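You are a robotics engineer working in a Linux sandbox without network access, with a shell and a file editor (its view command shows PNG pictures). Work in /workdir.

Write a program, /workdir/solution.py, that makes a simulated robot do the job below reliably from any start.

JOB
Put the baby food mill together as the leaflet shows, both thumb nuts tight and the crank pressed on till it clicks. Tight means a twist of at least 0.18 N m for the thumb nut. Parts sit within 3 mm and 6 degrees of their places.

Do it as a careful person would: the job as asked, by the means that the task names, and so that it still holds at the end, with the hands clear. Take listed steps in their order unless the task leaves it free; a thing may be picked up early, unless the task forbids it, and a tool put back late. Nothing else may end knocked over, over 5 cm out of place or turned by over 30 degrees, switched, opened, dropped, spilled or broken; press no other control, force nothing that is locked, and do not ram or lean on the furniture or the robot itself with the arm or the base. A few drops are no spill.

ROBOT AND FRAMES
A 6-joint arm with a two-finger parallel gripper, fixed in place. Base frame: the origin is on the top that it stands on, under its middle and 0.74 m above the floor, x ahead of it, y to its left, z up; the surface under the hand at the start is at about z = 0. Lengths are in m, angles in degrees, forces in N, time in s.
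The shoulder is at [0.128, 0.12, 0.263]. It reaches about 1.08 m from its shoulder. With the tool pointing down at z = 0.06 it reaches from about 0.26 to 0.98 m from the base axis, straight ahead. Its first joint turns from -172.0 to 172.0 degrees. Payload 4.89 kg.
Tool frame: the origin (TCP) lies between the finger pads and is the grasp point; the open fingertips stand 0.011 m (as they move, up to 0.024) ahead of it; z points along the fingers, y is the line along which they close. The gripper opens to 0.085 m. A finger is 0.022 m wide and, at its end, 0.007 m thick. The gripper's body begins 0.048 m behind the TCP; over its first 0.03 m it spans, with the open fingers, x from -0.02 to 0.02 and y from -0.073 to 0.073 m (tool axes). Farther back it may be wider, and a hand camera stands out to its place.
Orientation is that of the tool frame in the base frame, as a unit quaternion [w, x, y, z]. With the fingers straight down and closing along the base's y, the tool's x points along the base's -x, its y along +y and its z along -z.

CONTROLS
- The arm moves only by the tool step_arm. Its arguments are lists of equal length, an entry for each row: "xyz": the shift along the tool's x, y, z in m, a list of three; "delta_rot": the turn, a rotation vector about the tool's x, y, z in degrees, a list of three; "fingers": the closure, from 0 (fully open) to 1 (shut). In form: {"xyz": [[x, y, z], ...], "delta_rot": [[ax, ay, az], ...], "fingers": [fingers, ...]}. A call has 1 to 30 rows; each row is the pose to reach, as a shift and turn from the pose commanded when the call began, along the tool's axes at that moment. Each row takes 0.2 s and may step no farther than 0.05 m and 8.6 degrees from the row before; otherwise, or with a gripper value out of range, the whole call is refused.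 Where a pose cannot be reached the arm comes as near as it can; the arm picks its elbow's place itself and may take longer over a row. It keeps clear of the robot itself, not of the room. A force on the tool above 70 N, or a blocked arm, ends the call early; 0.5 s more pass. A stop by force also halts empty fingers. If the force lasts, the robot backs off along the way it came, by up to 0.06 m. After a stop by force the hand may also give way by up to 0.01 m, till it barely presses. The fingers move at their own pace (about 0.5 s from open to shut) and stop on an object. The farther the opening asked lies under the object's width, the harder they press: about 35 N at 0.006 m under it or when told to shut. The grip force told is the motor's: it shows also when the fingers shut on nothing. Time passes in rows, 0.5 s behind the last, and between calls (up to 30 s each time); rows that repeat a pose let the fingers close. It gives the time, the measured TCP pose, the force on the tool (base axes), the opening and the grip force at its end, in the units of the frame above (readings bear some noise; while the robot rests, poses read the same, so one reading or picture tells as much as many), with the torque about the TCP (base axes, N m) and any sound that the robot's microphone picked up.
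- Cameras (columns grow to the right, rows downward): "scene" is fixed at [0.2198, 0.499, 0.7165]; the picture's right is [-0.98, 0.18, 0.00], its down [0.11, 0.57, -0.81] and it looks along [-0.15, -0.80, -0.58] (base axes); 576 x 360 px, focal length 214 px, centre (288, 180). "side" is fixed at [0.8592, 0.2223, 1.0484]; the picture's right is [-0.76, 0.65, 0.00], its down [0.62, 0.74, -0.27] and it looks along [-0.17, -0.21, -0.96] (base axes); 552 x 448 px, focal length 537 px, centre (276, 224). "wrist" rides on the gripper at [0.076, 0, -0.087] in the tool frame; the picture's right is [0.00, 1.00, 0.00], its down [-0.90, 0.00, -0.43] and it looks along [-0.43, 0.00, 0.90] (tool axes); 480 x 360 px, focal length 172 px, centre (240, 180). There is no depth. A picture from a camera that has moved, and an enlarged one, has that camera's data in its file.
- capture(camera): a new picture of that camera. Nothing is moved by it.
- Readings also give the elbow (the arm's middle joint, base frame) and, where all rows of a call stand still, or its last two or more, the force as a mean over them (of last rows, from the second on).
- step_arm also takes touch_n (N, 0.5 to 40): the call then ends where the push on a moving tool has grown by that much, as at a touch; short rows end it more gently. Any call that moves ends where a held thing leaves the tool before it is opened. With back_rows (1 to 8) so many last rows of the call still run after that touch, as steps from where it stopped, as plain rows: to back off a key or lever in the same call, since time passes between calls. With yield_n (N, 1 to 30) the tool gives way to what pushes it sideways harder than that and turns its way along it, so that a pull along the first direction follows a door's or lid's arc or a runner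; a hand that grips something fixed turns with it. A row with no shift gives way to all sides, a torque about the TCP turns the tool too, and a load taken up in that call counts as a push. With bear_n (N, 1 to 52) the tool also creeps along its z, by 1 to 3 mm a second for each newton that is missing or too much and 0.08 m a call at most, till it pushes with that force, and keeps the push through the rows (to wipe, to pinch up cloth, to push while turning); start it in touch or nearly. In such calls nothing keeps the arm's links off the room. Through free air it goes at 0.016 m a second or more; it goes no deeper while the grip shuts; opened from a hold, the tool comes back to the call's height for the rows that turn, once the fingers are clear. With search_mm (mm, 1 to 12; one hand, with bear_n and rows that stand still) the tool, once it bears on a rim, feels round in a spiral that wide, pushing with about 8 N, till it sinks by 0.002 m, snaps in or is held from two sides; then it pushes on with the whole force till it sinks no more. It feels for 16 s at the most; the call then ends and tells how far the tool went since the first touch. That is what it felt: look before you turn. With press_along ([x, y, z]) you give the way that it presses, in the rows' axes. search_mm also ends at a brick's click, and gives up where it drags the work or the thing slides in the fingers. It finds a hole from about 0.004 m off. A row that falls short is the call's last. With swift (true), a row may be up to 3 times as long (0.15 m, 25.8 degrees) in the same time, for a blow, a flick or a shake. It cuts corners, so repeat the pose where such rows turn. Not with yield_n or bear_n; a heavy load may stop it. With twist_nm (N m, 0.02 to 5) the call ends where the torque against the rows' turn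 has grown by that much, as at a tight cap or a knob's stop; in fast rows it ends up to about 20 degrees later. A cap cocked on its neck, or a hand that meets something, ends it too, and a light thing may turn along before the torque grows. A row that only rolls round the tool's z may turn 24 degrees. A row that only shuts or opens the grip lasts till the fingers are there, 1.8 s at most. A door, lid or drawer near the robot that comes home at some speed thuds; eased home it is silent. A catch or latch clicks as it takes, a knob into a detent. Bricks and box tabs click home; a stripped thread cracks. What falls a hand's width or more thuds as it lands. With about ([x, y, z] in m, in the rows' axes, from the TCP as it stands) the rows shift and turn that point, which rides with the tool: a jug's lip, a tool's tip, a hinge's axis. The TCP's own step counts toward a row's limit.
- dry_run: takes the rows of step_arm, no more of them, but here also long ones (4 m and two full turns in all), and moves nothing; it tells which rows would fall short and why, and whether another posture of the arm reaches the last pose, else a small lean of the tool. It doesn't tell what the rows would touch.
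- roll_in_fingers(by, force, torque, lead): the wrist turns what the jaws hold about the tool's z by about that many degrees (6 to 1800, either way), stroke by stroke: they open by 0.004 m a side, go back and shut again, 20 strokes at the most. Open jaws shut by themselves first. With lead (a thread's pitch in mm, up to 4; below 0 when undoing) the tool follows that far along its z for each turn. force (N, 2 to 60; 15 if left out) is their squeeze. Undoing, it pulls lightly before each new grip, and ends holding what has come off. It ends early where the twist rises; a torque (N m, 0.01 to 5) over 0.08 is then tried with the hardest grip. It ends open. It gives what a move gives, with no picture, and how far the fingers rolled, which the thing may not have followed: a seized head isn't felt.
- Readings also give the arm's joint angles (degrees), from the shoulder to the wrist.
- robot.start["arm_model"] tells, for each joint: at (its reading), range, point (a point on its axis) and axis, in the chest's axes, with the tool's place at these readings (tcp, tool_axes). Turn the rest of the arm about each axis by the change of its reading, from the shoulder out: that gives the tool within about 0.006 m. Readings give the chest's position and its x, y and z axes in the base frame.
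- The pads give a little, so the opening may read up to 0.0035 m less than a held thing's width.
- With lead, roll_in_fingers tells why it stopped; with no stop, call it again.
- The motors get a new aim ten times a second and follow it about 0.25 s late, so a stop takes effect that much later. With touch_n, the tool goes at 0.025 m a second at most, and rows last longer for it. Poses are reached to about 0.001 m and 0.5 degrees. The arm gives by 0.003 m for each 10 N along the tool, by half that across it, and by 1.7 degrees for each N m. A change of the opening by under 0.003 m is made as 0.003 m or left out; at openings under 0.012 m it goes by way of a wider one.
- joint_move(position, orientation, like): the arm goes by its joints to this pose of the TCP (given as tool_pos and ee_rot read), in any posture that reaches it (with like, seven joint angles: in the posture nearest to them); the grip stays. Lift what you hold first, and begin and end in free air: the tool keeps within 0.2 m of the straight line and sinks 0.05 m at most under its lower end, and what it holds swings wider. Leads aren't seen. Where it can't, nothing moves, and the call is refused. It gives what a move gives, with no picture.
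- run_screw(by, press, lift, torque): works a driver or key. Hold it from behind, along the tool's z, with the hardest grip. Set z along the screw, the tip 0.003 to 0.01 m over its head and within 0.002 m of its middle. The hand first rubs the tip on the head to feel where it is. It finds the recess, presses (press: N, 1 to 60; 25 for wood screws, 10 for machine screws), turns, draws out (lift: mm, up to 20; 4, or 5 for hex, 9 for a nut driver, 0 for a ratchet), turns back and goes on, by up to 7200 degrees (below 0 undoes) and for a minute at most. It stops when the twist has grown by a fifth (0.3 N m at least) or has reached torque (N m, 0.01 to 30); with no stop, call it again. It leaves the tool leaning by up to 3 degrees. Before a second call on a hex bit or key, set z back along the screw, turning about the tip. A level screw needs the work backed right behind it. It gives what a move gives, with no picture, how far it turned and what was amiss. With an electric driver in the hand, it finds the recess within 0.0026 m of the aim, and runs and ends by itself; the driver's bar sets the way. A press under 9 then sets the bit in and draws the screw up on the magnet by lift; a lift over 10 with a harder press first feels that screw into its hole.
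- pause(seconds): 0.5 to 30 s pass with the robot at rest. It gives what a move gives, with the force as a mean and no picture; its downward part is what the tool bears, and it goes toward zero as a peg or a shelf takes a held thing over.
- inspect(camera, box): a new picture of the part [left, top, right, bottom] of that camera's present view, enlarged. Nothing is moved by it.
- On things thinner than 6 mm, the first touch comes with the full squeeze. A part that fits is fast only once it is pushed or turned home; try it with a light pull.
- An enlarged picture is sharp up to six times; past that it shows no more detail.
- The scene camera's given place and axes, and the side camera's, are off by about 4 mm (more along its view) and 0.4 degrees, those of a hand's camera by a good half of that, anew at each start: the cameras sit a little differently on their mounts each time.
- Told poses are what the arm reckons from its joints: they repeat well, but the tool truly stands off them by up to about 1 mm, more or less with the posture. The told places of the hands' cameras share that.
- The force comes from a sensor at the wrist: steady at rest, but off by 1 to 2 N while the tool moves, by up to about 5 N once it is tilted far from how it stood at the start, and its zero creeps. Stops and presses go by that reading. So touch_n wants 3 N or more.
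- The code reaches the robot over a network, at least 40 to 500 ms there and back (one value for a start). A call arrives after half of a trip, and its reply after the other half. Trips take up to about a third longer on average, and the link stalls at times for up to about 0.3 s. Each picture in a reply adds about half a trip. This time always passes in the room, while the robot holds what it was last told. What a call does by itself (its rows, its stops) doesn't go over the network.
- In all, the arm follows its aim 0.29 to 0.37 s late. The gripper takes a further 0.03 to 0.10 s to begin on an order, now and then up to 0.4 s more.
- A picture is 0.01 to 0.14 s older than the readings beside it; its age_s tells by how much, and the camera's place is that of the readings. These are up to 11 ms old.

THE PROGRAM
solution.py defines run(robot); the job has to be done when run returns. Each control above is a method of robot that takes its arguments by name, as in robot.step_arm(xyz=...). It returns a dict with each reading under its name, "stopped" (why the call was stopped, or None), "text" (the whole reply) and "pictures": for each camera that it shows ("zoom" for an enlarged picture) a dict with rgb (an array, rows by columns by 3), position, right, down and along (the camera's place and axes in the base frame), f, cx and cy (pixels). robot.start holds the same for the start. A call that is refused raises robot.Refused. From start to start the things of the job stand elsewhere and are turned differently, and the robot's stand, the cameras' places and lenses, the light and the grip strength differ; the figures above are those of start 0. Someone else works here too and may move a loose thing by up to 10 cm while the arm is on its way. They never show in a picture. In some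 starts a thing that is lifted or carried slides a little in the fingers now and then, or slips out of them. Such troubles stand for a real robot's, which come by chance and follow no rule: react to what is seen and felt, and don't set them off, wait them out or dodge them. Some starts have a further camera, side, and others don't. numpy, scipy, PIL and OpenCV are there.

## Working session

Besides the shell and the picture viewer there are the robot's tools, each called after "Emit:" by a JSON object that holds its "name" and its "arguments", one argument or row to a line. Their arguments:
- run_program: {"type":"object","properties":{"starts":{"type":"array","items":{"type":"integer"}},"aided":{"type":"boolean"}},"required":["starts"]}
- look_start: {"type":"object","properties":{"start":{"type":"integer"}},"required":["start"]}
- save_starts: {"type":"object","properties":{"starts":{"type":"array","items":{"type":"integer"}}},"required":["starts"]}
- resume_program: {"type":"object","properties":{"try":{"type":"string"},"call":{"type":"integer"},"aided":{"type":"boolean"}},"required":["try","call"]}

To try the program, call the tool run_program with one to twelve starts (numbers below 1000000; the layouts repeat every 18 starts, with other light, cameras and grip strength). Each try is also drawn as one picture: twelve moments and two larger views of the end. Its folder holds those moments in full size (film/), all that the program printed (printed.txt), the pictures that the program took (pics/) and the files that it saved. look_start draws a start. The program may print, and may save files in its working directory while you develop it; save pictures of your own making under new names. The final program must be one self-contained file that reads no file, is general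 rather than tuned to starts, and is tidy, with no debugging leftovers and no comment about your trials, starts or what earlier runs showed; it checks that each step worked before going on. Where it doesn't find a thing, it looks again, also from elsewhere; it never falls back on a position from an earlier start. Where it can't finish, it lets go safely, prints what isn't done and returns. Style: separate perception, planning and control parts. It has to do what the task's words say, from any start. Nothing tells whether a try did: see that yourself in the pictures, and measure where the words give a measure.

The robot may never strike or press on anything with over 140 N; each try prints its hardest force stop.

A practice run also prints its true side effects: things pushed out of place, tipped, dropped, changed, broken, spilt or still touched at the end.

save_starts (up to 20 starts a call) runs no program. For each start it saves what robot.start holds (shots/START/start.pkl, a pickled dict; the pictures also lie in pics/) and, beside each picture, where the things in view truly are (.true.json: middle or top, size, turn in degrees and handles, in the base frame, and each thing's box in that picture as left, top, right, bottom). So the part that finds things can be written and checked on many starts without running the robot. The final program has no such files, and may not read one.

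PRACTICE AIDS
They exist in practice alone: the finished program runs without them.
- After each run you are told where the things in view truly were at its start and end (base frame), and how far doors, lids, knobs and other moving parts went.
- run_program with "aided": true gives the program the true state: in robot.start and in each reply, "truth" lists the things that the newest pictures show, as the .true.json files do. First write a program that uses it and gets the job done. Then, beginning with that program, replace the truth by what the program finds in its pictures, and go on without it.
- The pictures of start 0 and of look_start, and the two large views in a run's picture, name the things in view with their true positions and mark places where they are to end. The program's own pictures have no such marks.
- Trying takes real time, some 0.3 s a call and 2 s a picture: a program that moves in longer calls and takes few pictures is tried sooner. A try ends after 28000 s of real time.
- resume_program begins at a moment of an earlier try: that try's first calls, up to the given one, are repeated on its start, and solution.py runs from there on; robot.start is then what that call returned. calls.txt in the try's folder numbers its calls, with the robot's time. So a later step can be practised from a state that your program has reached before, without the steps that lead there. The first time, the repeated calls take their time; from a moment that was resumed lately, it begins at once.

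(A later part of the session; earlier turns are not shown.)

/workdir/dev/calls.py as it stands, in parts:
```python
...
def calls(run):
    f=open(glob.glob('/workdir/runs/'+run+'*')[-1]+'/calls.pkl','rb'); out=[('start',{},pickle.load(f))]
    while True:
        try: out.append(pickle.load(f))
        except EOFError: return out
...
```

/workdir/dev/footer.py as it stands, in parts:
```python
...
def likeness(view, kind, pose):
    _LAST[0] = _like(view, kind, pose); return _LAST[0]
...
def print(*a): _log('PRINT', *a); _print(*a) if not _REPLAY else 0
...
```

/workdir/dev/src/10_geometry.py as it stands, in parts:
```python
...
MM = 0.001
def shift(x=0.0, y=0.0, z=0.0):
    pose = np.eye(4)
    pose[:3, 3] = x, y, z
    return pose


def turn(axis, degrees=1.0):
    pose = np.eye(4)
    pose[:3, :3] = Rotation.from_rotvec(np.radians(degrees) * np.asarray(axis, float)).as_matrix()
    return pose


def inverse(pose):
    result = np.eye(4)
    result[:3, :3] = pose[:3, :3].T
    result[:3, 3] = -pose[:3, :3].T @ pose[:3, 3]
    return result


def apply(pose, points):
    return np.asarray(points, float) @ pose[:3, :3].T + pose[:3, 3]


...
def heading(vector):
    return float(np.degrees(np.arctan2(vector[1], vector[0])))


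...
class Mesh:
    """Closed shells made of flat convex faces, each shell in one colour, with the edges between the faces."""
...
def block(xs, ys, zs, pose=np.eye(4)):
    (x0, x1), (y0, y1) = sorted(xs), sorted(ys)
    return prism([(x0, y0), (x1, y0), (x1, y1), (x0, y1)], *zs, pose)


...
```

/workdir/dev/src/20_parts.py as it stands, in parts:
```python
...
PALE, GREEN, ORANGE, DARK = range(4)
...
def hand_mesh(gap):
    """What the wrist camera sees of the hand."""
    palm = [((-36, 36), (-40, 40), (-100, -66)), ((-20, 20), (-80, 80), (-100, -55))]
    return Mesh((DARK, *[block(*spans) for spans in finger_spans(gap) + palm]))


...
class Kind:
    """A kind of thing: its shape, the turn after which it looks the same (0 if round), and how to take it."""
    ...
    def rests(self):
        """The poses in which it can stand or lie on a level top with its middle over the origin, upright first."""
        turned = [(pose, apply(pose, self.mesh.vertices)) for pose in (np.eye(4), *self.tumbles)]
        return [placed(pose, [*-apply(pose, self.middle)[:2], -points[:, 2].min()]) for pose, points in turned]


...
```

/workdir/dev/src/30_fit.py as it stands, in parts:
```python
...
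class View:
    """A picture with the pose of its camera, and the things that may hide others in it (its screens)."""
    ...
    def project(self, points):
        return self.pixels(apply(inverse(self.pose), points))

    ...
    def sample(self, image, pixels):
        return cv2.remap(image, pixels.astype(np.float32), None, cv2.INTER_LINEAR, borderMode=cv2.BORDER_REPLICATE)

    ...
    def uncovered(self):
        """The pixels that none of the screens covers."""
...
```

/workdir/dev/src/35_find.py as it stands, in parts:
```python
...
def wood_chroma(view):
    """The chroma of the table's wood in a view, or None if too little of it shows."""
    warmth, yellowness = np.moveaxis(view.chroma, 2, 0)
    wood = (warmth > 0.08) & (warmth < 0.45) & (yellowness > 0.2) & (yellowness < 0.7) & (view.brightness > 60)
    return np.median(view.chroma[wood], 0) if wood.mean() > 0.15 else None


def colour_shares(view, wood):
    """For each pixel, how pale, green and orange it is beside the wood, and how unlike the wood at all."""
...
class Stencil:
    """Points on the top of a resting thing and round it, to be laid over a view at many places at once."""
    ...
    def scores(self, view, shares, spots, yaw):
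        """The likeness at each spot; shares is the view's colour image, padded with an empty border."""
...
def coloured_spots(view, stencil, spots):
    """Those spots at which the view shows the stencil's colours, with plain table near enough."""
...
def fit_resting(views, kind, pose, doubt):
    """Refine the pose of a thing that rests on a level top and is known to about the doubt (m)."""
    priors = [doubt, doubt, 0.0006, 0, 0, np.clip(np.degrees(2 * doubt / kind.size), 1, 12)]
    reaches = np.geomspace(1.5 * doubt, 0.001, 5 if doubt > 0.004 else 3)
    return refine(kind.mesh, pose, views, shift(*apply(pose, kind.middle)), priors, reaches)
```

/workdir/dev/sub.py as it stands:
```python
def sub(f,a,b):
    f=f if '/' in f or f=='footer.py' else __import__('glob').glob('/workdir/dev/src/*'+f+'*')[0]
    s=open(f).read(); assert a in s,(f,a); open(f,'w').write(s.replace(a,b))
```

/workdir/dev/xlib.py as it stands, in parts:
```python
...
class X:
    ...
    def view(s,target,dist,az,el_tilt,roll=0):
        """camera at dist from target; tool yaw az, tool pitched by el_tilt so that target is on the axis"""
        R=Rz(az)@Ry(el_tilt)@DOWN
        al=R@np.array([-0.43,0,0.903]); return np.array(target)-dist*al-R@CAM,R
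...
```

```bash
cd /workdir/dev && cat footer.py && cat lib.py sub.py s.sh l.sh g.py && cat t3.py t5.py t7.py
```

```text
# ---------------- development aids (not part of the final program) ----------------
import pickle as _pk, time as _tm, traceback as _tb, os as _os
_REPLAY = []; _RESUME = None
_LOG = []; _N = [0]; _T = [0.0]; _CALLS = [0]
def _log(*a):
    with open('log.txt', 'a') as f: f.write('[%d %.0fs] ' % (_CALLS[0], _T[0]) + ' '.join(str(x) for x in a) + '\n')
def _p(T): return '(%.1f %.1f %.1f | yaw %.1f tilt %.1f)' % (*(T[:3, 3] * 1e3), heading(T[:3, 0]), tilt_of(T))
def _v(v): return '[' + ' '.join('%.2f' % x for x in np.array(v) * [1e3, 1e3, 1e3, 1, 1, 1]) + ']'
def _name(mesh):
    for k in (LEAFLET, POT, HOPPER, DISC, PADDLE, SLEEVE, BAR, NUT, CRANK):
        if k.mesh is mesh: return k.name.split()[-1]
    return 'mill'
_refine = refine
def refine(mesh, pose, views, *a, **k):
    new, fit = _refine(mesh, pose, views, *a, **k)
    _N[0] += 1
    _log('  fit#%d' % _N[0], _name(mesh), _p(new), 'd', _v(fit.values), 'sd', _v(fit.spread), 'sup %.2f n %d' % (fit.support, fit.points))
    ims = []
    for v in views:
        im = v.bgr.copy()
        for q in Outline(mesh, inverse(v.pose) @ new, v, 700, 5).pixels: cv2.circle(im, tuple(np.round(q).astype(int)), 1, (255, 0, 0), -1)
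        ims.append(im)
    _os.makedirs('fits', exist_ok=True); cv2.imwrite('fits/%03d_%s.jpg' % (_N[0], _name(mesh)), np.hstack(ims))
    return new, fit
_vinit = View.__init__
def _vi(self, picture, correction):
    _vinit(self, picture, correction); self.bgr = np.ascontiguousarray(np.asarray(picture['rgb'])[:, :, ::-1])
View.__init__ = _vi
def _wrap(cls, name, fmt):
    if not hasattr(cls, name): return
    old = getattr(cls, name)
    def new(self, *a, **k):
        t0 = _tm.process_time()
        try: r = old(self, *a, **k)
        except Mishap as e: _log('MISHAP in', name, e); raise
        try: msg = fmt(self, r, *a, **k)
        except Exception as e: msg = 'LOGFAIL %r' % e
        if msg: _log(name, msg, '(%.1fs cpu)' % (_tm.process_time() - t0))
        return r
    setattr(cls, name, new)
_like = likeness
_LAST = [None]
def likeness(view, kind, pose):
    _LAST[0] = _like(view, kind, pose); return _LAST[0]
_wrap(Eyes, 'identify', lambda s, r, kind, *a, **k: '%s like %.2f shown %.2f %s' % (kind.name, *_LAST[0], 'ok' if r[0] else 'REJECTED'))
_wrap(Eyes, 'calibrate', lambda s, r: '%s %s' % (r, _v([*s.correction[:3, 3], *rotation_vector(s.correction)])))
_wrap(Eyes, 'lose', lambda s, r, t: t.kind.name)
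_wrap(Job, 'inspect', lambda s, r, step, part, seat: '%s %s misfit %.2f' % (step.kind.name, _p(inverse(s.mill.pose) @ part.pose), s.misfit(step, seat, part.pose)))
_wrap(Job, 'lower', lambda s, r, step, seat: '%s %s %s' % (step.kind.name, r, _p(inverse(s.mill.pose) @ s.arm.tool @ s.eyes.held.pose)))
_wrap(Arm, 'settle', lambda s, r, goal, pts: 'err %s' % np.round((apply(s.tool, pts) - apply(goal, pts))[:, :2].ravel() * 1e3, 2))
_wrap(Eyes, 'fit_held', lambda s, r, *a, **k: '%s %s' % (r, _p(s.held.pose)))
_wrap(Planner, 'transfer', lambda s, r, thing, *a: '%s pick %s roll %.0f str %.3f -> %s roll %.0f final %s' % (thing.kind.name, _p(thing.pose @ r[0].tool), s.linkage.posture(thing.pose @ r[0].tool).roll, s.linkage.posture(thing.pose @ r[0].tool).stretch, _p(r[1] @ r[0].tool), s.linkage.posture(r[1] @ r[0].tool).roll, r[2]))
_wrap(Planner, 'path', lambda s, r, start, goal, gap, load=None, *a: 'top %.2f n %d slack %.3f' % (max(p[2, 3] for p in r), len(r), min(s.slack(p, gap, load) for p in r[::2])))
_wrap(Arm, 'feel', lambda s, r, *a, **k: 'left %.1f F %s %s' % (r * 1e3, s.force, (s.stopped or '')[:60]))
_wrap(Arm, 'grip', lambda s, r, g: '%.1f -> %.1f F %s' % (g * 1e3, s.gap * 1e3, s.force))
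class _Spy:
    def __init__(s, r): s._r = r
    def __getattr__(s, n):
        a = getattr(s._r, n)
        if n == 'start' and _REPLAY: return _REPLAY[0][2]
        if n in ('start', 'Refused'): return a
        def call(**k):
            _CALLS[0] += 1
            if _CALLS[0] < len(_REPLAY):
                assert _REPLAY[_CALLS[0]][0] == n, ('replay differs', _CALLS[0], n)
                r = _REPLAY[_CALLS[0]][2]
            else: r = a(**k)
            pass; _T[0] = r.get('t', _T[0])
            _pk.dump((n, k, r), open('calls.pkl', 'ab'))
            extra = [l for l in r['text'].split('\n') if n not in ('capture', 'inspect') and l.split(':')[0] not in ('t', 'tool_pos', 'ee_rot', 'contact_force', 'mean force', 'moment', 'finger_gap', 'grip_force', 'joint angles', 'elbow', 'chest position', 'chest axes') and not l.startswith('joints allow') and not l.startswith('strokes') and 'changed by as much as was asked' not in l]
            if extra or n == 'roll_in_fingers' or 'bear_n' in k or 'twist_nm' in k: _log('  >>', n, {q: w for q, w in k.items() if q not in ('xyz', 'delta_rot', 'fingers')}, r['tool_pos'], 'gap', r['finger_gap'], 'F', r['contact_force'], 'M', r['moment'], ' / '.join(extra))
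            return r
        return call
_print = print
def print(*a): _log('PRINT', *a); _print(*a) if not _REPLAY else 0
_run = run
def run(robot):
    if _RESUME:
        f = open('/workdir/runs/%s/calls.pkl' % _RESUME[0], 'rb'); _REPLAY.append(('start', {}, _pk.load(f)))
        for i in range(_RESUME[1]): _REPLAY.append(_pk.load(f))
    _pk.dump(_REPLAY[0][2] if _REPLAY else robot.start, open('calls.pkl', 'wb'))
    try: _run(_Spy(robot))
    except Exception: _log(_tb.format_exc()); _print(_tb.format_exc()[-200:])
    _log('END')
import glob,pickle,sys,time,os
for _f in sorted(glob.glob('/workdir/dev/src/*.py')): exec(compile(open(_f).read(),_f,'exec'))
np.set_printoptions(suppress=True,linewidth=200,precision=4)
def sub(f,a,b):
    f=f if '/' in f or f=='footer.py' else __import__('glob').glob('/workdir/dev/src/*'+f+'*')[0]
    s=open(f).read(); assert a in s,(f,a); open(f,'w').write(s.replace(a,b))
# s.sh run : events only
for d in /workdir/runs/$1*; do echo "== $d"; cut -c1-${W:-200} $d/log.txt | grep "PRINT\|END\|Error\|  File\|heard\|stopped:\|lower.*False\|LOGFAIL\|\] lose\|final False" | sed 's/ (.\..s cpu)//; s/ {.*} / /; s/ gap .* M \[[^]]*\]//'; done
# l.sh run : short log
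cut -c1-${W:-230} /workdir/runs/$1*/log.txt | grep -v "\] path\|identify.*ok\|fit_held True" | sed 's/ sd \[[^]]*\]//; s/stopped in row \([0-9]*\): the force on the tool changed by as much/TOUCH/; s/ (0\.[0-9]s cpu)//; s/-0\.00\([] ]\)/0\1/g; s/ 0\.00\([] ]\)/ 0\1/g'
import sys,cv2,glob,numpy as np
# g.py rundir scale n1 n2 ... -> dev/a.png (fit overlays, tiles 480x360, 3 or 4 per row)
run=glob.glob('/workdir/runs/'+sys.argv[1]+'*')[-1]; sc=float(sys.argv[2]); T=[]
for n in sys.argv[3:]:
    f=glob.glob(run+'/fits/%03d_*'%int(n))[0]; im=cv2.imread(f)
    for k in range(im.shape[1]//480):
        t=cv2.resize(im[:,k*480:k*480+480],None,fx=sc,fy=sc,interpolation=cv2.INTER_AREA if sc<1 else cv2.INTER_CUBIC); cv2.putText(t,f.split('/')[-1][:-4],(3,14),0,.5,(0,0,255),1); T.append(t)
c=min(len(T),max(1,int(1700/(480*sc))))
while len(T)%c: T.append(np.zeros_like(T[0]))
cv2.imwrite('/workdir/dev/a.png',np.vstack([np.hstack(T[i:i+c]) for i in range(0,len(T),c)]))
from lib import *
from calls import calls
C=calls('010_start0'); L=Linkage(C[0][2])
mesh=POT.mesh
for s in STEPS[:5]: mesh=mesh.joined(s.kind.mesh,shift(*np.array(s.seat)*MM))
mill=Thing(Kind('mill',mesh,360),shift(.6278,.0839,-0.0005)@turn(Z,140))
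P=Planner(L,[mill])
seat=mill.pose@shift(.082,0,.132)
for g in NUT.grasps[:10]:
    t=seat@g.tool
    print(tilt_of(g.tool), P.cost(t,g.width,.035), P.slack(t,g.width+SPARE_GAP))
print(min(P.cost(seat@g.tool,g.width,.035) for g in NUT.grasps))
nut=shift(.664,-.108,0)
print([round(P.slack(nut@g.tool,g.width+SPARE_GAP),4) for g in NUT.grasps[:10]])
leaf=Thing(LEAFLET,shift(.3852,-.0911,0)@turn(Z,148.4))
P=Planner(L,[mill,leaf])
nut=shift(.6652,-.1089,0)
print(np.array([round(P.cost(nut@g.tool,g.width,.035),2) for g in NUT.grasps]).reshape(-1,10))
print(np.array([round(P.slack(nut@g.tool,g.width+SPARE_GAP),4) for g in NUT.grasps]).reshape(-1,10))
t=nut@NUT.grasps[0].tool
for a,b,r in L.posture(t).limbs:
    pts=leaf.cloud-a; sh=np.clip(pts@(b-a)/norm(b-a)**2,0,1); print(a,b,r,norm(pts-sh[:,None]*(b-a)).min()-r)
from lib import *
from calls import calls
for run in ('010_start0','017_start1','018_start2','018_start3','018_start4','018_start6'):
    C=calls(run)
    P=[r['pictures']['wrist'] for n,k,r in C if n=='capture']
    P=[p for p in P if p['position'][2]>.6][:4]
    print(run)
    for p in P:
        v=View(p,np.eye(4)); w=wood_chroma(v); v.colours=colour_shares(v,w); v.screens=[(hand_mesh(.085),v.tool)]
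        s=''
        for g in proposals(v,LEAFLET,v.pose[:3,3]*[1,1,0],1.2*v.pose[2,3]):
            pose,fit=fit_resting([v],LEAFLET,g,.017); l=likeness(v,LEAFLET,pose)
            s+=' | %.0f %.0f %.0f sup %.2f l %.2f sh %.2f'%(*pose[:2,3]*1e3,heading(pose[:3,0]),fit.support,*l)
        print('  ',s)
from lib import *
from calls import calls
import json
C=calls('010_start0'); L=Linkage(C[0][2]); print(L.base,L.offsets,L.hand,L.link)
def T(r):
    w,x,y,z=r['ee_rot']; t=shift(*r['tool_pos']); t[:3,:3]=Rotation.from_quat([x,y,z,w]).as_matrix(); return t
def clear(cloud,bearing):
    side=np.array([-np.sin(np.radians(bearing)),np.cos(np.radians(bearing)),0]); p=cloud-L.base
    s=p@side; rad=norm(p-s[:,None]*side)
    return np.hypot(np.maximum(rad-.06,0),np.maximum(np.maximum(s-.2,-s-.06),0)).min()
leaf=Thing(LEAFLET,shift(.383,-.076)@turn(Z,146))
for i in (0,2,9,12): print(i,C[i][2]['joint angles'],round(clear(leaf.cloud,C[i][2]['joint angles'][0]),3))
for s in range(18):
    d=pickle.load(open(f'/workdir/shots/{s}/start.pkl','rb')); th={}
    for f in glob.glob(f'/workdir/shots/{s}/pics/*.true.json'):
        for t in json.load(open(f))['things']: th[(t['name'],tuple(t['centre']))]=t
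    lf=[t for t in th.values() if 'leaflet' in t['name']]
    need=[heading(np.array(t['centre'])-L.base)-np.degrees(np.arcsin(.133/norm((np.array(t['centre'])-L.base)[:2]))) for t in th.values() if 'leaflet' not in t['name']]
    if not lf: print(s,'j0',d['joint angles'][0],'no leaflet; need %.0f..%.0f'%(min(need),max(need))); continue
    cl=Thing(LEAFLET,shift(*lf[0]['centre'][:2])@turn(Z,lf[0]['yaw'])).cloud
    bad=[b for b in range(-130,60) if clear(cl,b)<0.005]
    print(s,'j0',d['joint angles'][0],'tool',np.round(d['tool_pos'],2),'leaf',lf[0]['centre'][:2],lf[0]['yaw'],'bad',(bad[0],bad[-1]) if bad else None,'need %.0f..%.0f'%(min(need),max(need)),'clear at need %.3f'%clear(cl,min(need)))
```

View /workdir/start0/pics/000_side.png

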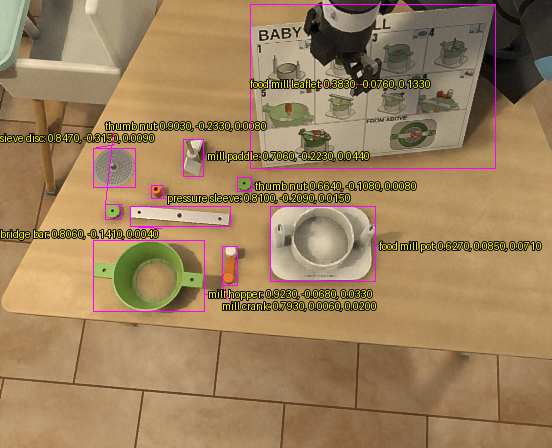

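View /workdir/start0/pics/000_scene.png

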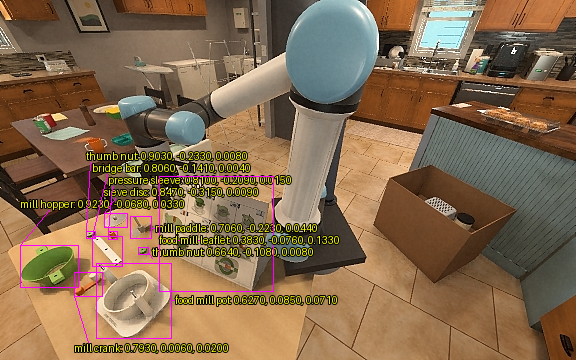

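```bash
cd /workdir/dev && python t7.py; cat calls.py; ls /workdir/runs | tail -30; ls
```

```text
[0.0599 0.     0.2628] [np.float64(0.137969), np.float64(0.007011839999999998), np.float64(0.13402444000000002)] 0.24202235 0.09998012
0 [-29.5, -7.5, 0.0, 122.8, 115.3, 90.0, -29.6] 0.044
2 [-24.4, 14.7, 0.0, 46.9, 44.4, 94.4, -14.1] 0.049
9 [-61.9, 18.1, 0.0, 42.4, 43.1, 95.3, -16.6] 0.0
12 [-24.4, 27.8, 0.0, 64.6, 92.1, 90.2, -12.0] 0.049
0 j0 -29.5 tool [ 0.47 -0.08  0.27] leaf [0.383, -0.076] 146.0 bad (-126, -58) need -31..-5 clear at need 0.043
1 j0 -27.8 tool [ 0.43 -0.04  0.3 ] leaf [0.363, -0.162] 142.0 bad (-130, -93) need -31..-7 clear at need 0.067
2 j0 22.7 no leaflet; need -35..-12
3 j0 9.7 no leaflet; need -80..-47
4 j0 11.4 tool [0.5  0.23 0.35] leaf [0.405, -0.096] 133.0 bad (-116, -60) need -34..-5 clear at need 0.062
5 j0 -42.2 tool [ 0.48 -0.2   0.36] leaf [0.5, -0.241] 134.0 bad None need -32..-7 clear at need 0.223
6 j0 -15.1 tool [ 0.6  -0.01  0.35] leaf [0.398, -0.159] 130.0 bad (-129, -78) need -37..-17 clear at need 0.088
7 j0 -41.4 tool [ 0.45 -0.16  0.32] leaf [0.369, -0.149] 136.0 bad (-130, -78) need -33..-3 clear at need 0.063
8 j0 6.5 no leaflet; need -37..-16
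9 j0 -10.8 tool [0.57 0.04 0.3 ] leaf [0.395, -0.123] 136.0 bad (-127, -70) need -32..-9 clear at need 0.072
10 j0 -30.6 tool [ 0.6  -0.16  0.31] leaf [0.535, -0.261] 131.0 bad None need -34..-10 clear at need 0.262
11 j0 -3.4 no leaflet; need -40..-20
12 j0 -45.2 tool [ 0.49 -0.24  0.32] leaf [0.415, -0.262] 137.0 bad None need -36..-15 clear at need 0.165
13 j0 -65.1 tool [ 0.42 -0.46  0.28] leaf [0.424, -0.291] 135.0 bad None need -37..-16 clear at need 0.189
14 j0 -67.7 tool [ 0.34 -0.34  0.31] leaf [0.426, -0.163] 150.0 bad (-130, -101) need -34..-3 clear at need 0.128
15 j0 -51.9 tool [ 0.49 -0.33  0.27] leaf [0.154, -0.381] 97.0 bad None need -78..-57 clear at need 0.118
16 j0 10.6 tool [0.43 0.21 0.31] leaf [0.434, -0.123] 132.0 bad (-112, -71) need -32..-7 clear at need 0.104
17 j0 -65.5 tool [ 0.34 -0.29  0.28] leaf [0.346, -0.206] 125.0 bad (-130, -89) need -41..-20 clear at need 0.073
import pickle,sys,glob
def calls(run):
    f=open(glob.glob('/workdir/runs/'+run+'*')[-1]+'/calls.pkl','rb'); out=[('start',{},pickle.load(f))]
    while True:
        try: out.append(pickle.load(f))
        except EOFError: return out
if __name__=='__main__':
    C=calls(sys.argv[1])
    for i in range(int(sys.argv[2]),min(len(C),int(sys.argv[3])+1)):
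        n,k,r=C[i]
        if 'tool_pos' in r: print(i,n,len(k.get('xyz',[])),k.get('xyz',[[]])[-1] and [round(x*1e3,1) for x in k['xyz'][-1]],{q:w for q,w in k.items() if q not in('xyz','delta_rot','fingers')},r['t'],r['tool_pos'],r['ee_rot'],'F',r['contact_force'],'M',r['moment'],'gap',r['finger_gap'],r['grip_force'],r['stopped'] or '')
        else: print(i,n,k)
005_start19
005_start20
005_start21
005_start22
005_start23
006_start24
006_start26
006_start28
006_start29
006_start30
006_start31
006_start33
007_start0
008_start0
009_start0
010_start0
010_start1
011_start0
012_start0
013_start0
014_start0
015_start1
016_start1
016_start2
017_start1
017_start2
018_start2
018_start3
018_start4
018_start6
a.png
b.png
brief.py
build.sh
calls.py
cals.pkl
cals2.pkl
col.py
dims.py
e1.py
e2.py
e3.py
footer.py
g.py
l.sh
leaf.py
lib.py
list.py
m.py
m_scene0.png
m_scene1.png
m_side0.png
m_side1.png
m_wrist0.png
m_wrist1.png
mont.py
nutfit.py
o
old_fit.py
pads.py
pads2.py
pads3.py
s.sh
src
sub.py
t1.py
t2.py
t3.py
t4.py
t5.py
t6.py
t7.py
t_find.py
x1.py
x2.py
xlib.py
```

```bash
cd /workdir/dev && time python t5.py; sh l.sh 018_start3 | head -50
```

```text
010_start0
    | 369 -95 -34 sup 0.45 l 0.41 sh 1.00 | 382 -74 146 sup 1.00 l 0.70 sh 1.00
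    | 566 -684 -145 sup 0.43 l 0.65 sh 0.70 | 640 -634 -148 sup 0.45 l 0.59 sh 0.78 | 603 -635 180 sup 0.20 l 0.49 sh 0.79
017_start1
    | 351 -166 143 sup 0.93 l 0.58 sh 1.00 | 606 -669 -166 sup 0.37 l 0.45 sh 0.76 | 161 -90 27 sup 0.34 l 0.38 sh 0.83 | 657 -610 -132 sup 0.15 l 0.24 sh 0.68
    | 337 -184 -41 sup 0.44 l 0.55 sh 1.00 | 645 -620 -153 sup 0.44 l 0.54 sh 0.77 | 628 -612 155 sup 0.15 l 0.44 sh 0.80
018_start2
    | 386 -244 130 sup 0.39 l 0.38 sh 0.89 | 383 -261 -104 sup 0.84 l 0.54 sh 0.85 | 318 -160 132 sup 0.95 l 0.68 sh 0.89
    | 645 -662 175 sup 0.10 l 0.68 sh 0.79 | 672 -664 -146 sup 0.26 l 0.62 sh 0.70 | 309 -161 131 sup 0.88 l 0.59 sh 0.99 | 655 -607 138 sup 0.20 l 0.40 sh 0.90
    | 339 -2 -49 sup 0.69 l 0.34 sh 0.80
    | 315 -167 -49 sup 0.66 l 0.54 sh 1.00 | 314 -162 132 sup 0.86 l 0.42 sh 0.99 | 229 -81 -46 sup 0.51 l 0.44 sh 0.90 | 173 -90 15 sup 0.22 l 0.29 sh 0.89
018_start3
    | 215 -286 89 sup 0.46 l 0.57 sh 0.70 | 229 -145 98 sup 0.32 l 0.35 sh 0.87 | 264 -256 -111 sup 0.45 l 0.25 sh 0.84 | 235 -163 59 sup 0.40 l 0.31 sh 0.82
    | 215 -302 85 sup 1.00 l 0.72 sh 1.00 | 214 -270 54 sup 0.31 l 0.32 sh 1.00 | 185 -423 -147 sup 0.45 l 0.37 sh 1.00
    | 145 202 19 sup 0.57 l 0.44 sh 0.98 | 337 269 19 sup 0.49 l 0.45 sh 1.00 | 72 121 57 sup 0.34 l 0.24 sh 0.73
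    | 216 -301 85 sup 0.98 l 0.75 sh 1.00 | 221 -341 56 sup 0.30 l 0.38 sh 1.00
018_start4
    | 414 -82 128 sup 0.60 l 0.49 sh 1.00
    | 64 -521 -141 sup 0.42 l 0.39 sh 0.85 | 403 -93 133 sup 0.99 l 0.78 sh 1.00 | 407 -136 -45 sup 0.56 l 0.37 sh 1.00
    | 392 -73 136 sup 0.50 l 0.67 sh 0.80 | 319 1 141 sup 0.43 l 0.29 sh 0.87
    | 589 -630 -180 sup 0.25 l 0.43 sh 0.83 | 392 -153 121 sup 0.39 l 0.42 sh 1.00 | 416 -114 -50 sup 0.38 l 0.31 sh 1.00
018_start6
    | 702 -680 -179 sup 0.45 l 0.79 sh 0.68 | 395 -158 130 sup 0.94 l 0.77 sh 1.00 | 692 -680 -139 sup 0.38 l 0.65 sh 0.67 | 676 -622 140 sup 0.18 l 0.45 sh 0.88
    | 378 -170 -50 sup 0.43 l 0.70 sh 1.00 | 432 -254 -58 sup 0.35 l 0.40 sh 1.00 | 387 -176 122 sup 0.39 l 0.51 sh 1.00 | 321 -83 -54 sup 0.42 l 0.40 sh 0.99
[3 5s] calibrate True [-2.07 0.08 -3.71 -0.02 -0.04 0.06]
[6 6s]   fit#1 leaflet (218.0 -300.1 -0.0 | yaw -97.1 tilt 0.0) d [-5.31 -1.12 0 0 0 -1.14] sup 0.38 n 276
[6 6s] identify leaflet like 0.43 shown 0.78 REJECTED
[7 6s]   fit#2 leaflet (211.4 -215.0 0.0 | yaw -94.4 tilt 0.0) d [-11.82 -6.05 0.01 0 0.00 1.64] sup 0.45 n 275
[7 6s] identify leaflet like 0.05 shown 0.88 REJECTED
[8 6s]   fit#3 leaflet (508.3 -172.7 -0.0 | yaw 93.5 tilt 0.0) d [0.03 6.27 -0.01 0 0.00 -2.50] sup 0.18 n 341
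[8 6s] identify leaflet like 0.29 shown 1.00 REJECTED
[9 6s]   fit#4 pot (523.6 -297.8 -0.1 | yaw 106.3 tilt 0.0) d [-3.71 0.12 -0.13 0 0 4.32] sup 0.80 n 356
[12 13s]   fit#5 leaflet (232.4 -306.5 -0.1 | yaw 78.5 tilt 0.0) d [10.64 -3.36 -0.06 0 0.00 0.47] sup 0.36 n 249
[12 13s] identify leaflet like 0.35 shown 1.00 REJECTED
[13 13s]   fit#6 leaflet (207.9 -305.6 -0.1 | yaw -96.0 tilt 0.0) d [1.17 -2.53 -0.15 0 0 -0.04] sup 0.51 n 347
[13 13s] identify leaflet like 0.08 shown 1.00 REJECTED
[16 19s]   fit#7 leaflet (65.7 98.5 0.0 | yaw -141.4 tilt 0.0) d [0.56 -5.41 0.01 0 0.00 2.64] sup 0.13 n 163
[16 19s] identify leaflet like 0.23 shown 0.77 REJECTED
[19 27s]   fit#8 leaflet (-63.8 -836.6 0.0 | yaw -9.0 tilt 0.0) d [-20.09 -6.10 0.01 0 0 2.95] sup 0.29 n 348
[19 27s] identify leaflet like 0.21 shown 0.95 REJECTED
[20 27s]   fit#9 leaflet (5.4 -848.4 0.0 | yaw 167.4 tilt 0.0) d [4.19 -2.93 0.01 0 0 -6.63] sup 0.35 n 135
[20 27s] identify leaflet like 0.32 shown 0.84 REJECTED
[21 27s]   fit#10 leaflet (217.4 -323.0 0.0 | yaw -121.6 tilt 0.0) d [6.12 12.51 0.01 0 0 -1.61] sup 0.25 n 330
[21 27s] identify leaflet like 0.25 shown 1.00 REJECTED
[25 38s]   fit#11 leaflet (157.6 230.6 0.0 | yaw 13.0 tilt 0.0) d [6.59 -8.49 0.02 0 0 0.98] sup 0.28 n 354
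[25 38s] identify leaflet like 0.40 shown 1.00 REJECTED
[26 38s]   fit#12 leaflet (53.1 184.8 0.0 | yaw 53.1 tilt 0.0) d [7.15 5.74 0.01 0 0 -0.89] sup 0.21 n 285
[26 38s] identify leaflet like 0.20 shown 0.91 REJECTED
[27 38s]   fit#13 leaflet (71.6 198.7 0.0 | yaw 14.5 tilt 0.0) d [10.57 -10.31 0.01 0 0 -3.49] sup 0.29 n 397
[27 38s] identify leaflet like 0.46 shown 1.00 REJECTED
[30 45s]   fit#14 leaflet (256.1 -242.5 0.0 | yaw 91.1 tilt 0.0) d [3.74 1.47 0 0 0 1.10] sup 0.25 n 197
[30 45s] identify leaflet like 0.57 shown 0.73 REJECTED
[31 45s]   fit#15 leaflet (252.6 -206.4 -0.0 | yaw -83.4 tilt 0.0) d [0.24 7.52 0 0 0 0.61] sup 0.25 n 285
[31 45s] identify leaflet like 0.28 shown 0.79 REJECTED
[34 50s]   fit#16 leaflet (215.9 -309.8 0.0 | yaw -96.8 tilt 0.0) d [6.49 -3.47 0.02 0 0 -0.79] sup 0.47 n 400
[34 50s] identify leaflet like 0.25 shown 1.00 REJECTED
[37 56s]   fit#17 leaflet (177.1 225.5 -0.0 | yaw 21.3 tilt 0.0) d [0.15 2.97 -0.03 0 0 -2.66] sup 0.31 n 294
[37 56s] identify leaflet like 0.21 shown 0.96 REJECTED
[41 65s]   fit#18 leaflet (7.5 -864.1 0.0 | yaw 172.0 tilt 0.0) d [-5.89 -7.64 0.01 0 0 -2.01] sup 0.26 n 189
[41 65s] identify leaflet like 0.29 shown 0.90 REJECTED
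[42 65s]   fit#19 leaflet (219.5 -311.0 -0.0 | yaw -87.4 tilt 0.0) d [-3.82 -9.57 -0.01 0 0 2.58] sup 0.31 n 335
[42 65s] identify leaflet like 0.19 shown 1.00 REJECTED
[43 65s]   fit#20 leaflet (78.2 -853.4 0.0 | yaw 84.2 tilt 0.0) d [-10.19 3.03 0.03 0 0 0.25] sup 0.14 n 256
[43 65s] identify leaflet like 0.16 shown 0.98 REJECTED
[47 77s]   fit#21 leaflet (92.2 197.8 -0.0 | yaw 17.3 tilt 0.0) d [6.87 -14.63 -0.01 0 0 -0.66] sup 0.37 n 400
[47 77s] identify leaflet like 0.49 shown 1.00 REJECTED
[48 77s]   fit#22 leaflet (88.8 189.7 -0.0 | yaw -156.4 tilt 0.0) d [3.54 -7.72 -0.02 0 0 5.63] sup 0.26 n 149
[48 77s] identify leaflet like 0.35 shown 0.91 REJECTED
[49 77s]   fit#23 leaflet (171.5 222.6 0.0 | yaw 17.5 tilt 0.0) d [-3.76 -19.85 0.01 0 0 -0.51] sup 0.41 n 400
[49 77s] identify leaflet like 0.42 shown 1.00 REJECTED
[49 77s] Traceback (most recent call last):
  File "solution.py", line 1570, in run
    try: _run(_Spy(robot))
         ~~~~^^^^^^^^^^^^^
real	0m14.723s
user	0m14.205s
sys	0m0.703s
```

```bash
cd /workdir/dev && cat t6.py
```

```text
from lib import *
from calls import calls
T={'010_start0':(.382,-.074,146),'017_start1':(.363,-.162,142),'018_start2':(.315,-.159,131),'018_start3':(.214,-.303,85),'018_start4':(.405,-.096,133),'018_start6':(.398,-.159,130)}
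G=[];I=[]
xs,ys=np.meshgrid(np.linspace(-.21,.21,421),np.linspace(.3,0,301))
for run,(x,y,a) in T.items():
    C=calls(run)
    P=[r['pictures']['wrist'] for n,k,r in C if n=='capture']
    for p in [p for p in P if p['position'][2]>.6][:4]:
        v=View(p,np.eye(4)); w=wood_chroma(v); v.colours=colour_shares(v,w); v.screens=[(hand_mesh(.085),v.tool)]
        pose,fit=fit_resting([v],LEAFLET,shift(x,y)@turn(Z,a),.015)
        if fit.support<.85 or likeness(v,LEAFLET,pose)[1]<.85: continue
        px=v.project(apply(pose@shift(0,-.0965,.004)@turn(X,59.7),np.dstack([xs,ys,0*xs])))
        G.append(v.sample(v.colours,px)[:,:,1]); I.append(v.sample(np.ascontiguousarray(p['rgb'][:,:,::-1]),px))
G=np.array(G); print(len(G))
cv2.imwrite('a.png',np.hstack([np.uint8(np.mean(I,0))]+[cv2.cvtColor(np.uint8(g*255),cv2.COLOR_GRAY2BGR) for g in (G.mean(0),G.min(0))]))
m=cv2.GaussianBlur(G.mean(0),(0,0),4)
for _ in range(8):
    r,c=np.unravel_index(m.argmax(),m.shape); print(c-210,300-r,round(float(m[r,c]),2),np.round(G[:,r,c],1)); cv2.circle(m,(int(c),int(r)),22,0,-1)
```

```bash
cd /workdir/dev && python t6.py
```

```text
14
-56 233 0.84 [1.  0.  1.  1.  1.  1.  1.  1.  1.  1.  1.  0.1 1.  1. ]
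-134 123 0.81 [1.  0.1 1.  0.8 1.  1.  0.9 1.  1.  1.  1.  0.1 1.  0.9]
-176 128 0.81 [1.  0.1 1.  0.8 1.  1.  0.8 1.  1.  1.  1.  0.1 1.  0.9]
-115 58 0.63 [1.  0.  0.8 0.3 0.8 1.  0.6 1.  1.  1.  0.9 0.  1.  0.6]
162 224 0.56 [0.9 0.  1.  0.4 1.  0.9 0.5 1.  1.  1.  0.9 0.  1.  0.4]
38 234 0.53 [0.9 0.  1.  0.  0.9 1.  0.7 1.  1.  1.  0.9 0.1 0.9 0.4]
-94 49 0.52 [0.6 0.  0.9 0.  0.9 1.  0.2 1.  1.  1.  0.4 0.  1.  0.1]
118 105 0.5 [0.8 0.  0.8 0.  1.  1.  0.6 1.  1.  1.  0.7 0.  0.9 0. ]
```

View /workdir/dev/a.png

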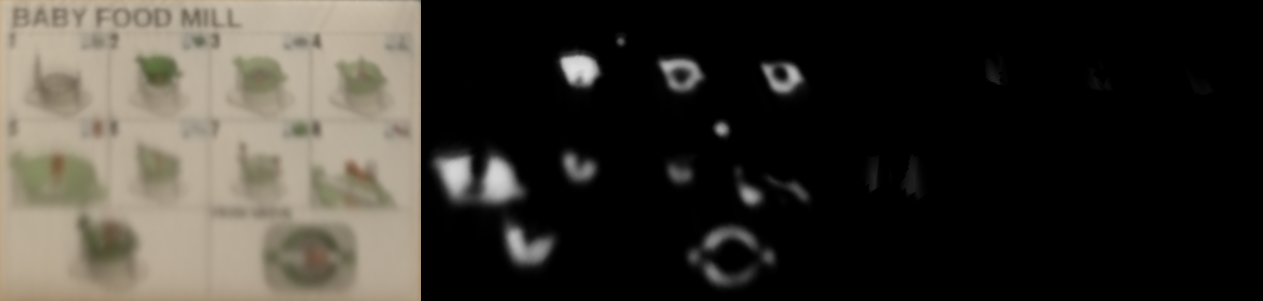

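```bash
cd /workdir/dev && cat > e.py <<'EOF'
from sub import sub
sub('parts','''    """A kind of thing: its shape, the turn after which it looks the same (0 if round), and how to take it."""

    name: str
    mesh: Mesh
    period: float
    grasps: tuple = ()
    tumbles: tuple = ()
''','''    """A kind of thing: its shape, the turn after which it looks the same (0 if round), and how to take it.

    Tumbles are the turns that lay it down in other ways; marks are points at which it is printed in green.
    """

    name: str
    mesh: Mesh
    period: float
    grasps: tuple = ()
    tumbles: tuple = ()
    marks: tuple = ()
''')
sub('parts','''LEAFLET = Kind("leaflet", Mesh((
    PALE, block((-210.5, 210.5), (0, 300), (-3, 0), shift(0, -0.0965, 0.004) @ turn(X, 59.7)))), 360)
''','''PAGE = shift(0, -0.0965, 0.004) @ turn(X, 59.7)
LEAFLET = Kind("leaflet", Mesh((PALE, block((-210.5, 210.5), (0, 300), (-3, 0), PAGE))), 360,
               marks=tuple(apply(PAGE, [x * MM, y * MM, 0]) for x, y in ((-54, 232), (-134, 123), (-176, 128))))
''')
sub('find','''    return float(np.mean(filled) - view.colours[border, 3].mean()), shown
''','''    if kind.marks:
        filled.append(view.sample(view.colours, view.project(apply(pose, [kind.marks])))[..., GREEN].mean())
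    return float(np.mean(filled) - view.colours[border, 3].mean()), shown
''')
sub('find','''        self.points, self.colours = points[chosen], colours[chosen]
''','''        marks = np.reshape(kind.marks * (count // 8), (-1, 3))
        self.points = np.concatenate([points[chosen], marks])
        self.colours = np.concatenate([colours[chosen], np.full(len(marks), GREEN)])
''')
EOF
python e.py && time python t5.py
```

```text
010_start0
   
    | 566 -684 -145 sup 0.43 l 0.29 sh 0.70
017_start1
    | 351 -166 143 sup 0.93 l 0.61 sh 1.00
    | 337 -184 -41 sup 0.44 l 0.20 sh 1.00
018_start2
    | 318 -160 132 sup 0.97 l 0.74 sh 0.89
    | 645 -662 175 sup 0.10 l 0.30 sh 0.79
   
   
018_start3
   
   
   
   
018_start4
    | 402 -94 133 sup 0.99 l 0.80 sh 1.00
   
    | 402 -94 133 sup 0.96 l 0.73 sh 0.77
   
018_start6
    | 702 -680 -179 sup 0.45 l 0.37 sh 0.68
    | 377 -170 -50 sup 0.46 l 0.31 sh 1.00
real	0m15.121s
user	0m14.606s
sys	0m0.711s
```

```bash
cd /workdir/dev && cat > t8.py <<'EOF'
from lib import *
from calls import calls
T={'010_start0':(.382,-.074,146),'017_start1':(.363,-.162,142),'018_start2':(.315,-.159,131),'018_start3':(.214,-.303,85),'018_start4':(.405,-.096,133),'018_start6':(.398,-.159,130)}
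S=Stencil(LEAFLET,LEAFLET.rests[0]); print(LEAFLET.rests[0])
for run,(x,y,a) in T.items():
    C=calls(run)
    P=[r['pictures']['wrist'] for n,k,r in C if n=='capture']
    for p in [p for p in P if p['position'][2]>.6][:4]:
        v=View(p,np.eye(4)); w=wood_chroma(v); v.colours=colour_shares(v,w); v.screens=[(hand_mesh(.085),v.tool)]
        pose,fit=fit_resting([v],LEAFLET,shift(x,y)@turn(Z,a),.015)
        shares = np.pad(v.colours * v.uncovered()[:, :, None], ((1, 1), (1, 1), (0, 0)))
        spot=(pose@inverse(LEAFLET.rests[0]))[:3,3]
        print(run,'sup %.2f'%fit.support,np.round(likeness(v,LEAFLET,pose),2),'stencil',S.scores(v,shares,spot[None],heading(pose[:3,0])),len(coloured_spots(v,S,spot[None])))
EOF
python t8.py
```

```text
[[ 1.      0.      0.     -0.    ]
 [ 0.      1.      0.      0.0195]
 [ 0.      0.      1.     -0.0025]
 [ 0.      0.      0.      1.    ]]
010_start0 sup 0.99 [0.75 1.  ] stencil [0.3975] 1
010_start0 sup 0.96 [0.09 1.  ] stencil [0.3357] 1
017_start1 sup 0.91 [0.66 1.  ] stencil [0.5854] 1
017_start1 sup 0.92 [0.45 1.  ] stencil [0.2864] 1
018_start2 sup 0.98 [0.75 0.88] stencil [0.5452] 1
018_start2 sup 0.99 [0.72 0.99] stencil [0.6213] 1
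018_start2 sup 0.99 [0.14 0.34] stencil [0.127] 0
018_start2 sup 0.86 [0.44 0.99] stencil [0.5361] 1
018_start3 sup 0.96 [0.47 0.68] stencil [0.4215] 1
018_start3 sup 1.00 [0.76 1.  ] stencil [0.4853] 1
018_start3 sup 0.95 [-0.03  0.14] stencil [0.0111] 0
018_start3 sup 0.97 [0.78 1.  ] stencil [0.5025] 1
018_start4 sup 1.00 [0.81 1.  ] stencil [0.4696] 1
018_start4 sup 1.00 [0.83 1.  ] stencil [0.4602] 1
018_start4 sup 0.99 [0.68 0.77] stencil [0.4264] 1
018_start4 sup 0.95 [0.1 1. ] stencil [0.3413] 1
018_start6 sup 1.00 [0.83 1.  ] stencil [0.4988] 1
018_start6 sup 0.91 [0.62 1.  ] stencil [0.3117] 1
```

```bash
cd /workdir/dev && cat > e.py <<'EOF'
from sub import sub
sub('parts','(0, 300), (-3, 0), PAGE','(-2.8, 300), (-3, 0), PAGE')
sub('find','''marks = np.reshape(kind.marks * (count // 8), (-1, 3))''','''marks = apply(rest, np.reshape(kind.marks * (count // 8), (-1, 3)))''')
EOF
python e.py && time python t5.py; python t8.py
```

```text
010_start0
    | 384 -75 146 sup 0.99 l 0.75 sh 1.00
   
017_start1
    | 353 -166 143 sup 0.91 l 0.66 sh 1.00
    | 567 -650 -129 sup 0.36 l 0.33 sh 0.75 | 349 -158 143 sup 0.91 l 0.34 sh 1.00
018_start2
    | 317 -161 132 sup 0.95 l 0.75 sh 0.88
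    | 314 -164 131 sup 0.99 l 0.72 sh 0.99 | 638 -700 -139 sup 0.53 l 0.32 sh 0.72
   
    | 313 -161 132 sup 0.85 l 0.43 sh 0.99 | 327 -181 -49 sup 0.65 l 0.25 sh 1.00 | 398 -261 -48 sup 0.68 l 0.27 sh 1.00
018_start3
    | 213 -303 85 sup 0.96 l 0.47 sh 0.67 | 227 -184 96 sup 0.35 l 0.13 sh 0.81
    | 217 -302 85 sup 1.00 l 0.76 sh 1.00
   
    | 217 -302 85 sup 0.97 l 0.79 sh 1.00
018_start4
    | 403 -93 133 sup 0.99 l 0.80 sh 1.00
    | 404 -93 133 sup 1.00 l 0.82 sh 1.00 | 347 -33 133 sup 0.70 l 0.20 sh 1.00
    | 401 -95 133 sup 0.99 l 0.66 sh 0.76
   
018_start6
    | 397 -158 130 sup 1.00 l 0.83 sh 1.00 | 704 -714 -153 sup 0.72 l 0.33 sh 0.61
    | 398 -154 131 sup 0.91 l 0.62 sh 1.00 | 372 -165 -50 sup 0.47 l 0.30 sh 1.00
[[ 1.      0.      0.     -0.    ]
 [ 0.      1.      0.      0.0202]
 [ 0.      0.      1.     -0.0001]
 [ 0.      0.      0.      1.    ]]
010_start0 sup 0.99 [0.75 1.  ] stencil [0.7183] 1
010_start0 sup 0.96 [0.08 1.  ] stencil [0.3616] 1
017_start1 sup 0.91 [0.66 1.  ] stencil [0.8207] 1
017_start1 sup 0.92 [0.45 1.  ] stencil [0.5328] 1
018_start2 sup 0.95 [0.75 0.88] stencil [0.7817] 1
018_start2 sup 1.00 [0.72 0.99] stencil [0.8648] 1
018_start2 sup 0.99 [0.14 0.32] stencil [0.1048] 0
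018_start2 sup 0.86 [0.45 0.99] stencil [0.8473] 1
018_start3 sup 0.97 [0.47 0.67] stencil [0.4373] 1
018_start3 sup 1.00 [0.75 1.  ] stencil [0.7475] 1
018_start3 sup 0.98 [-0.02  0.13] stencil [0.0278] 0
018_start3 sup 0.96 [0.79 1.  ] stencil [0.7914] 1
018_start4 sup 0.99 [0.8 1. ] stencil [0.7179] 1
018_start4 sup 1.00 [0.83 1.  ] stencil [0.7561] 1
018_start4 sup 0.98 [0.65 0.76] stencil [0.5139] 1
018_start4 sup 0.98 [0.21 1.  ] stencil [0.428] 1
018_start6 sup 1.00 [0.83 1.  ] stencil [0.8017] 1
018_start6 sup 0.91 [0.63 1.  ] stencil [0.6295] 1
real	0m16.790s
user	0m16.356s
sys	0m0.623s
```

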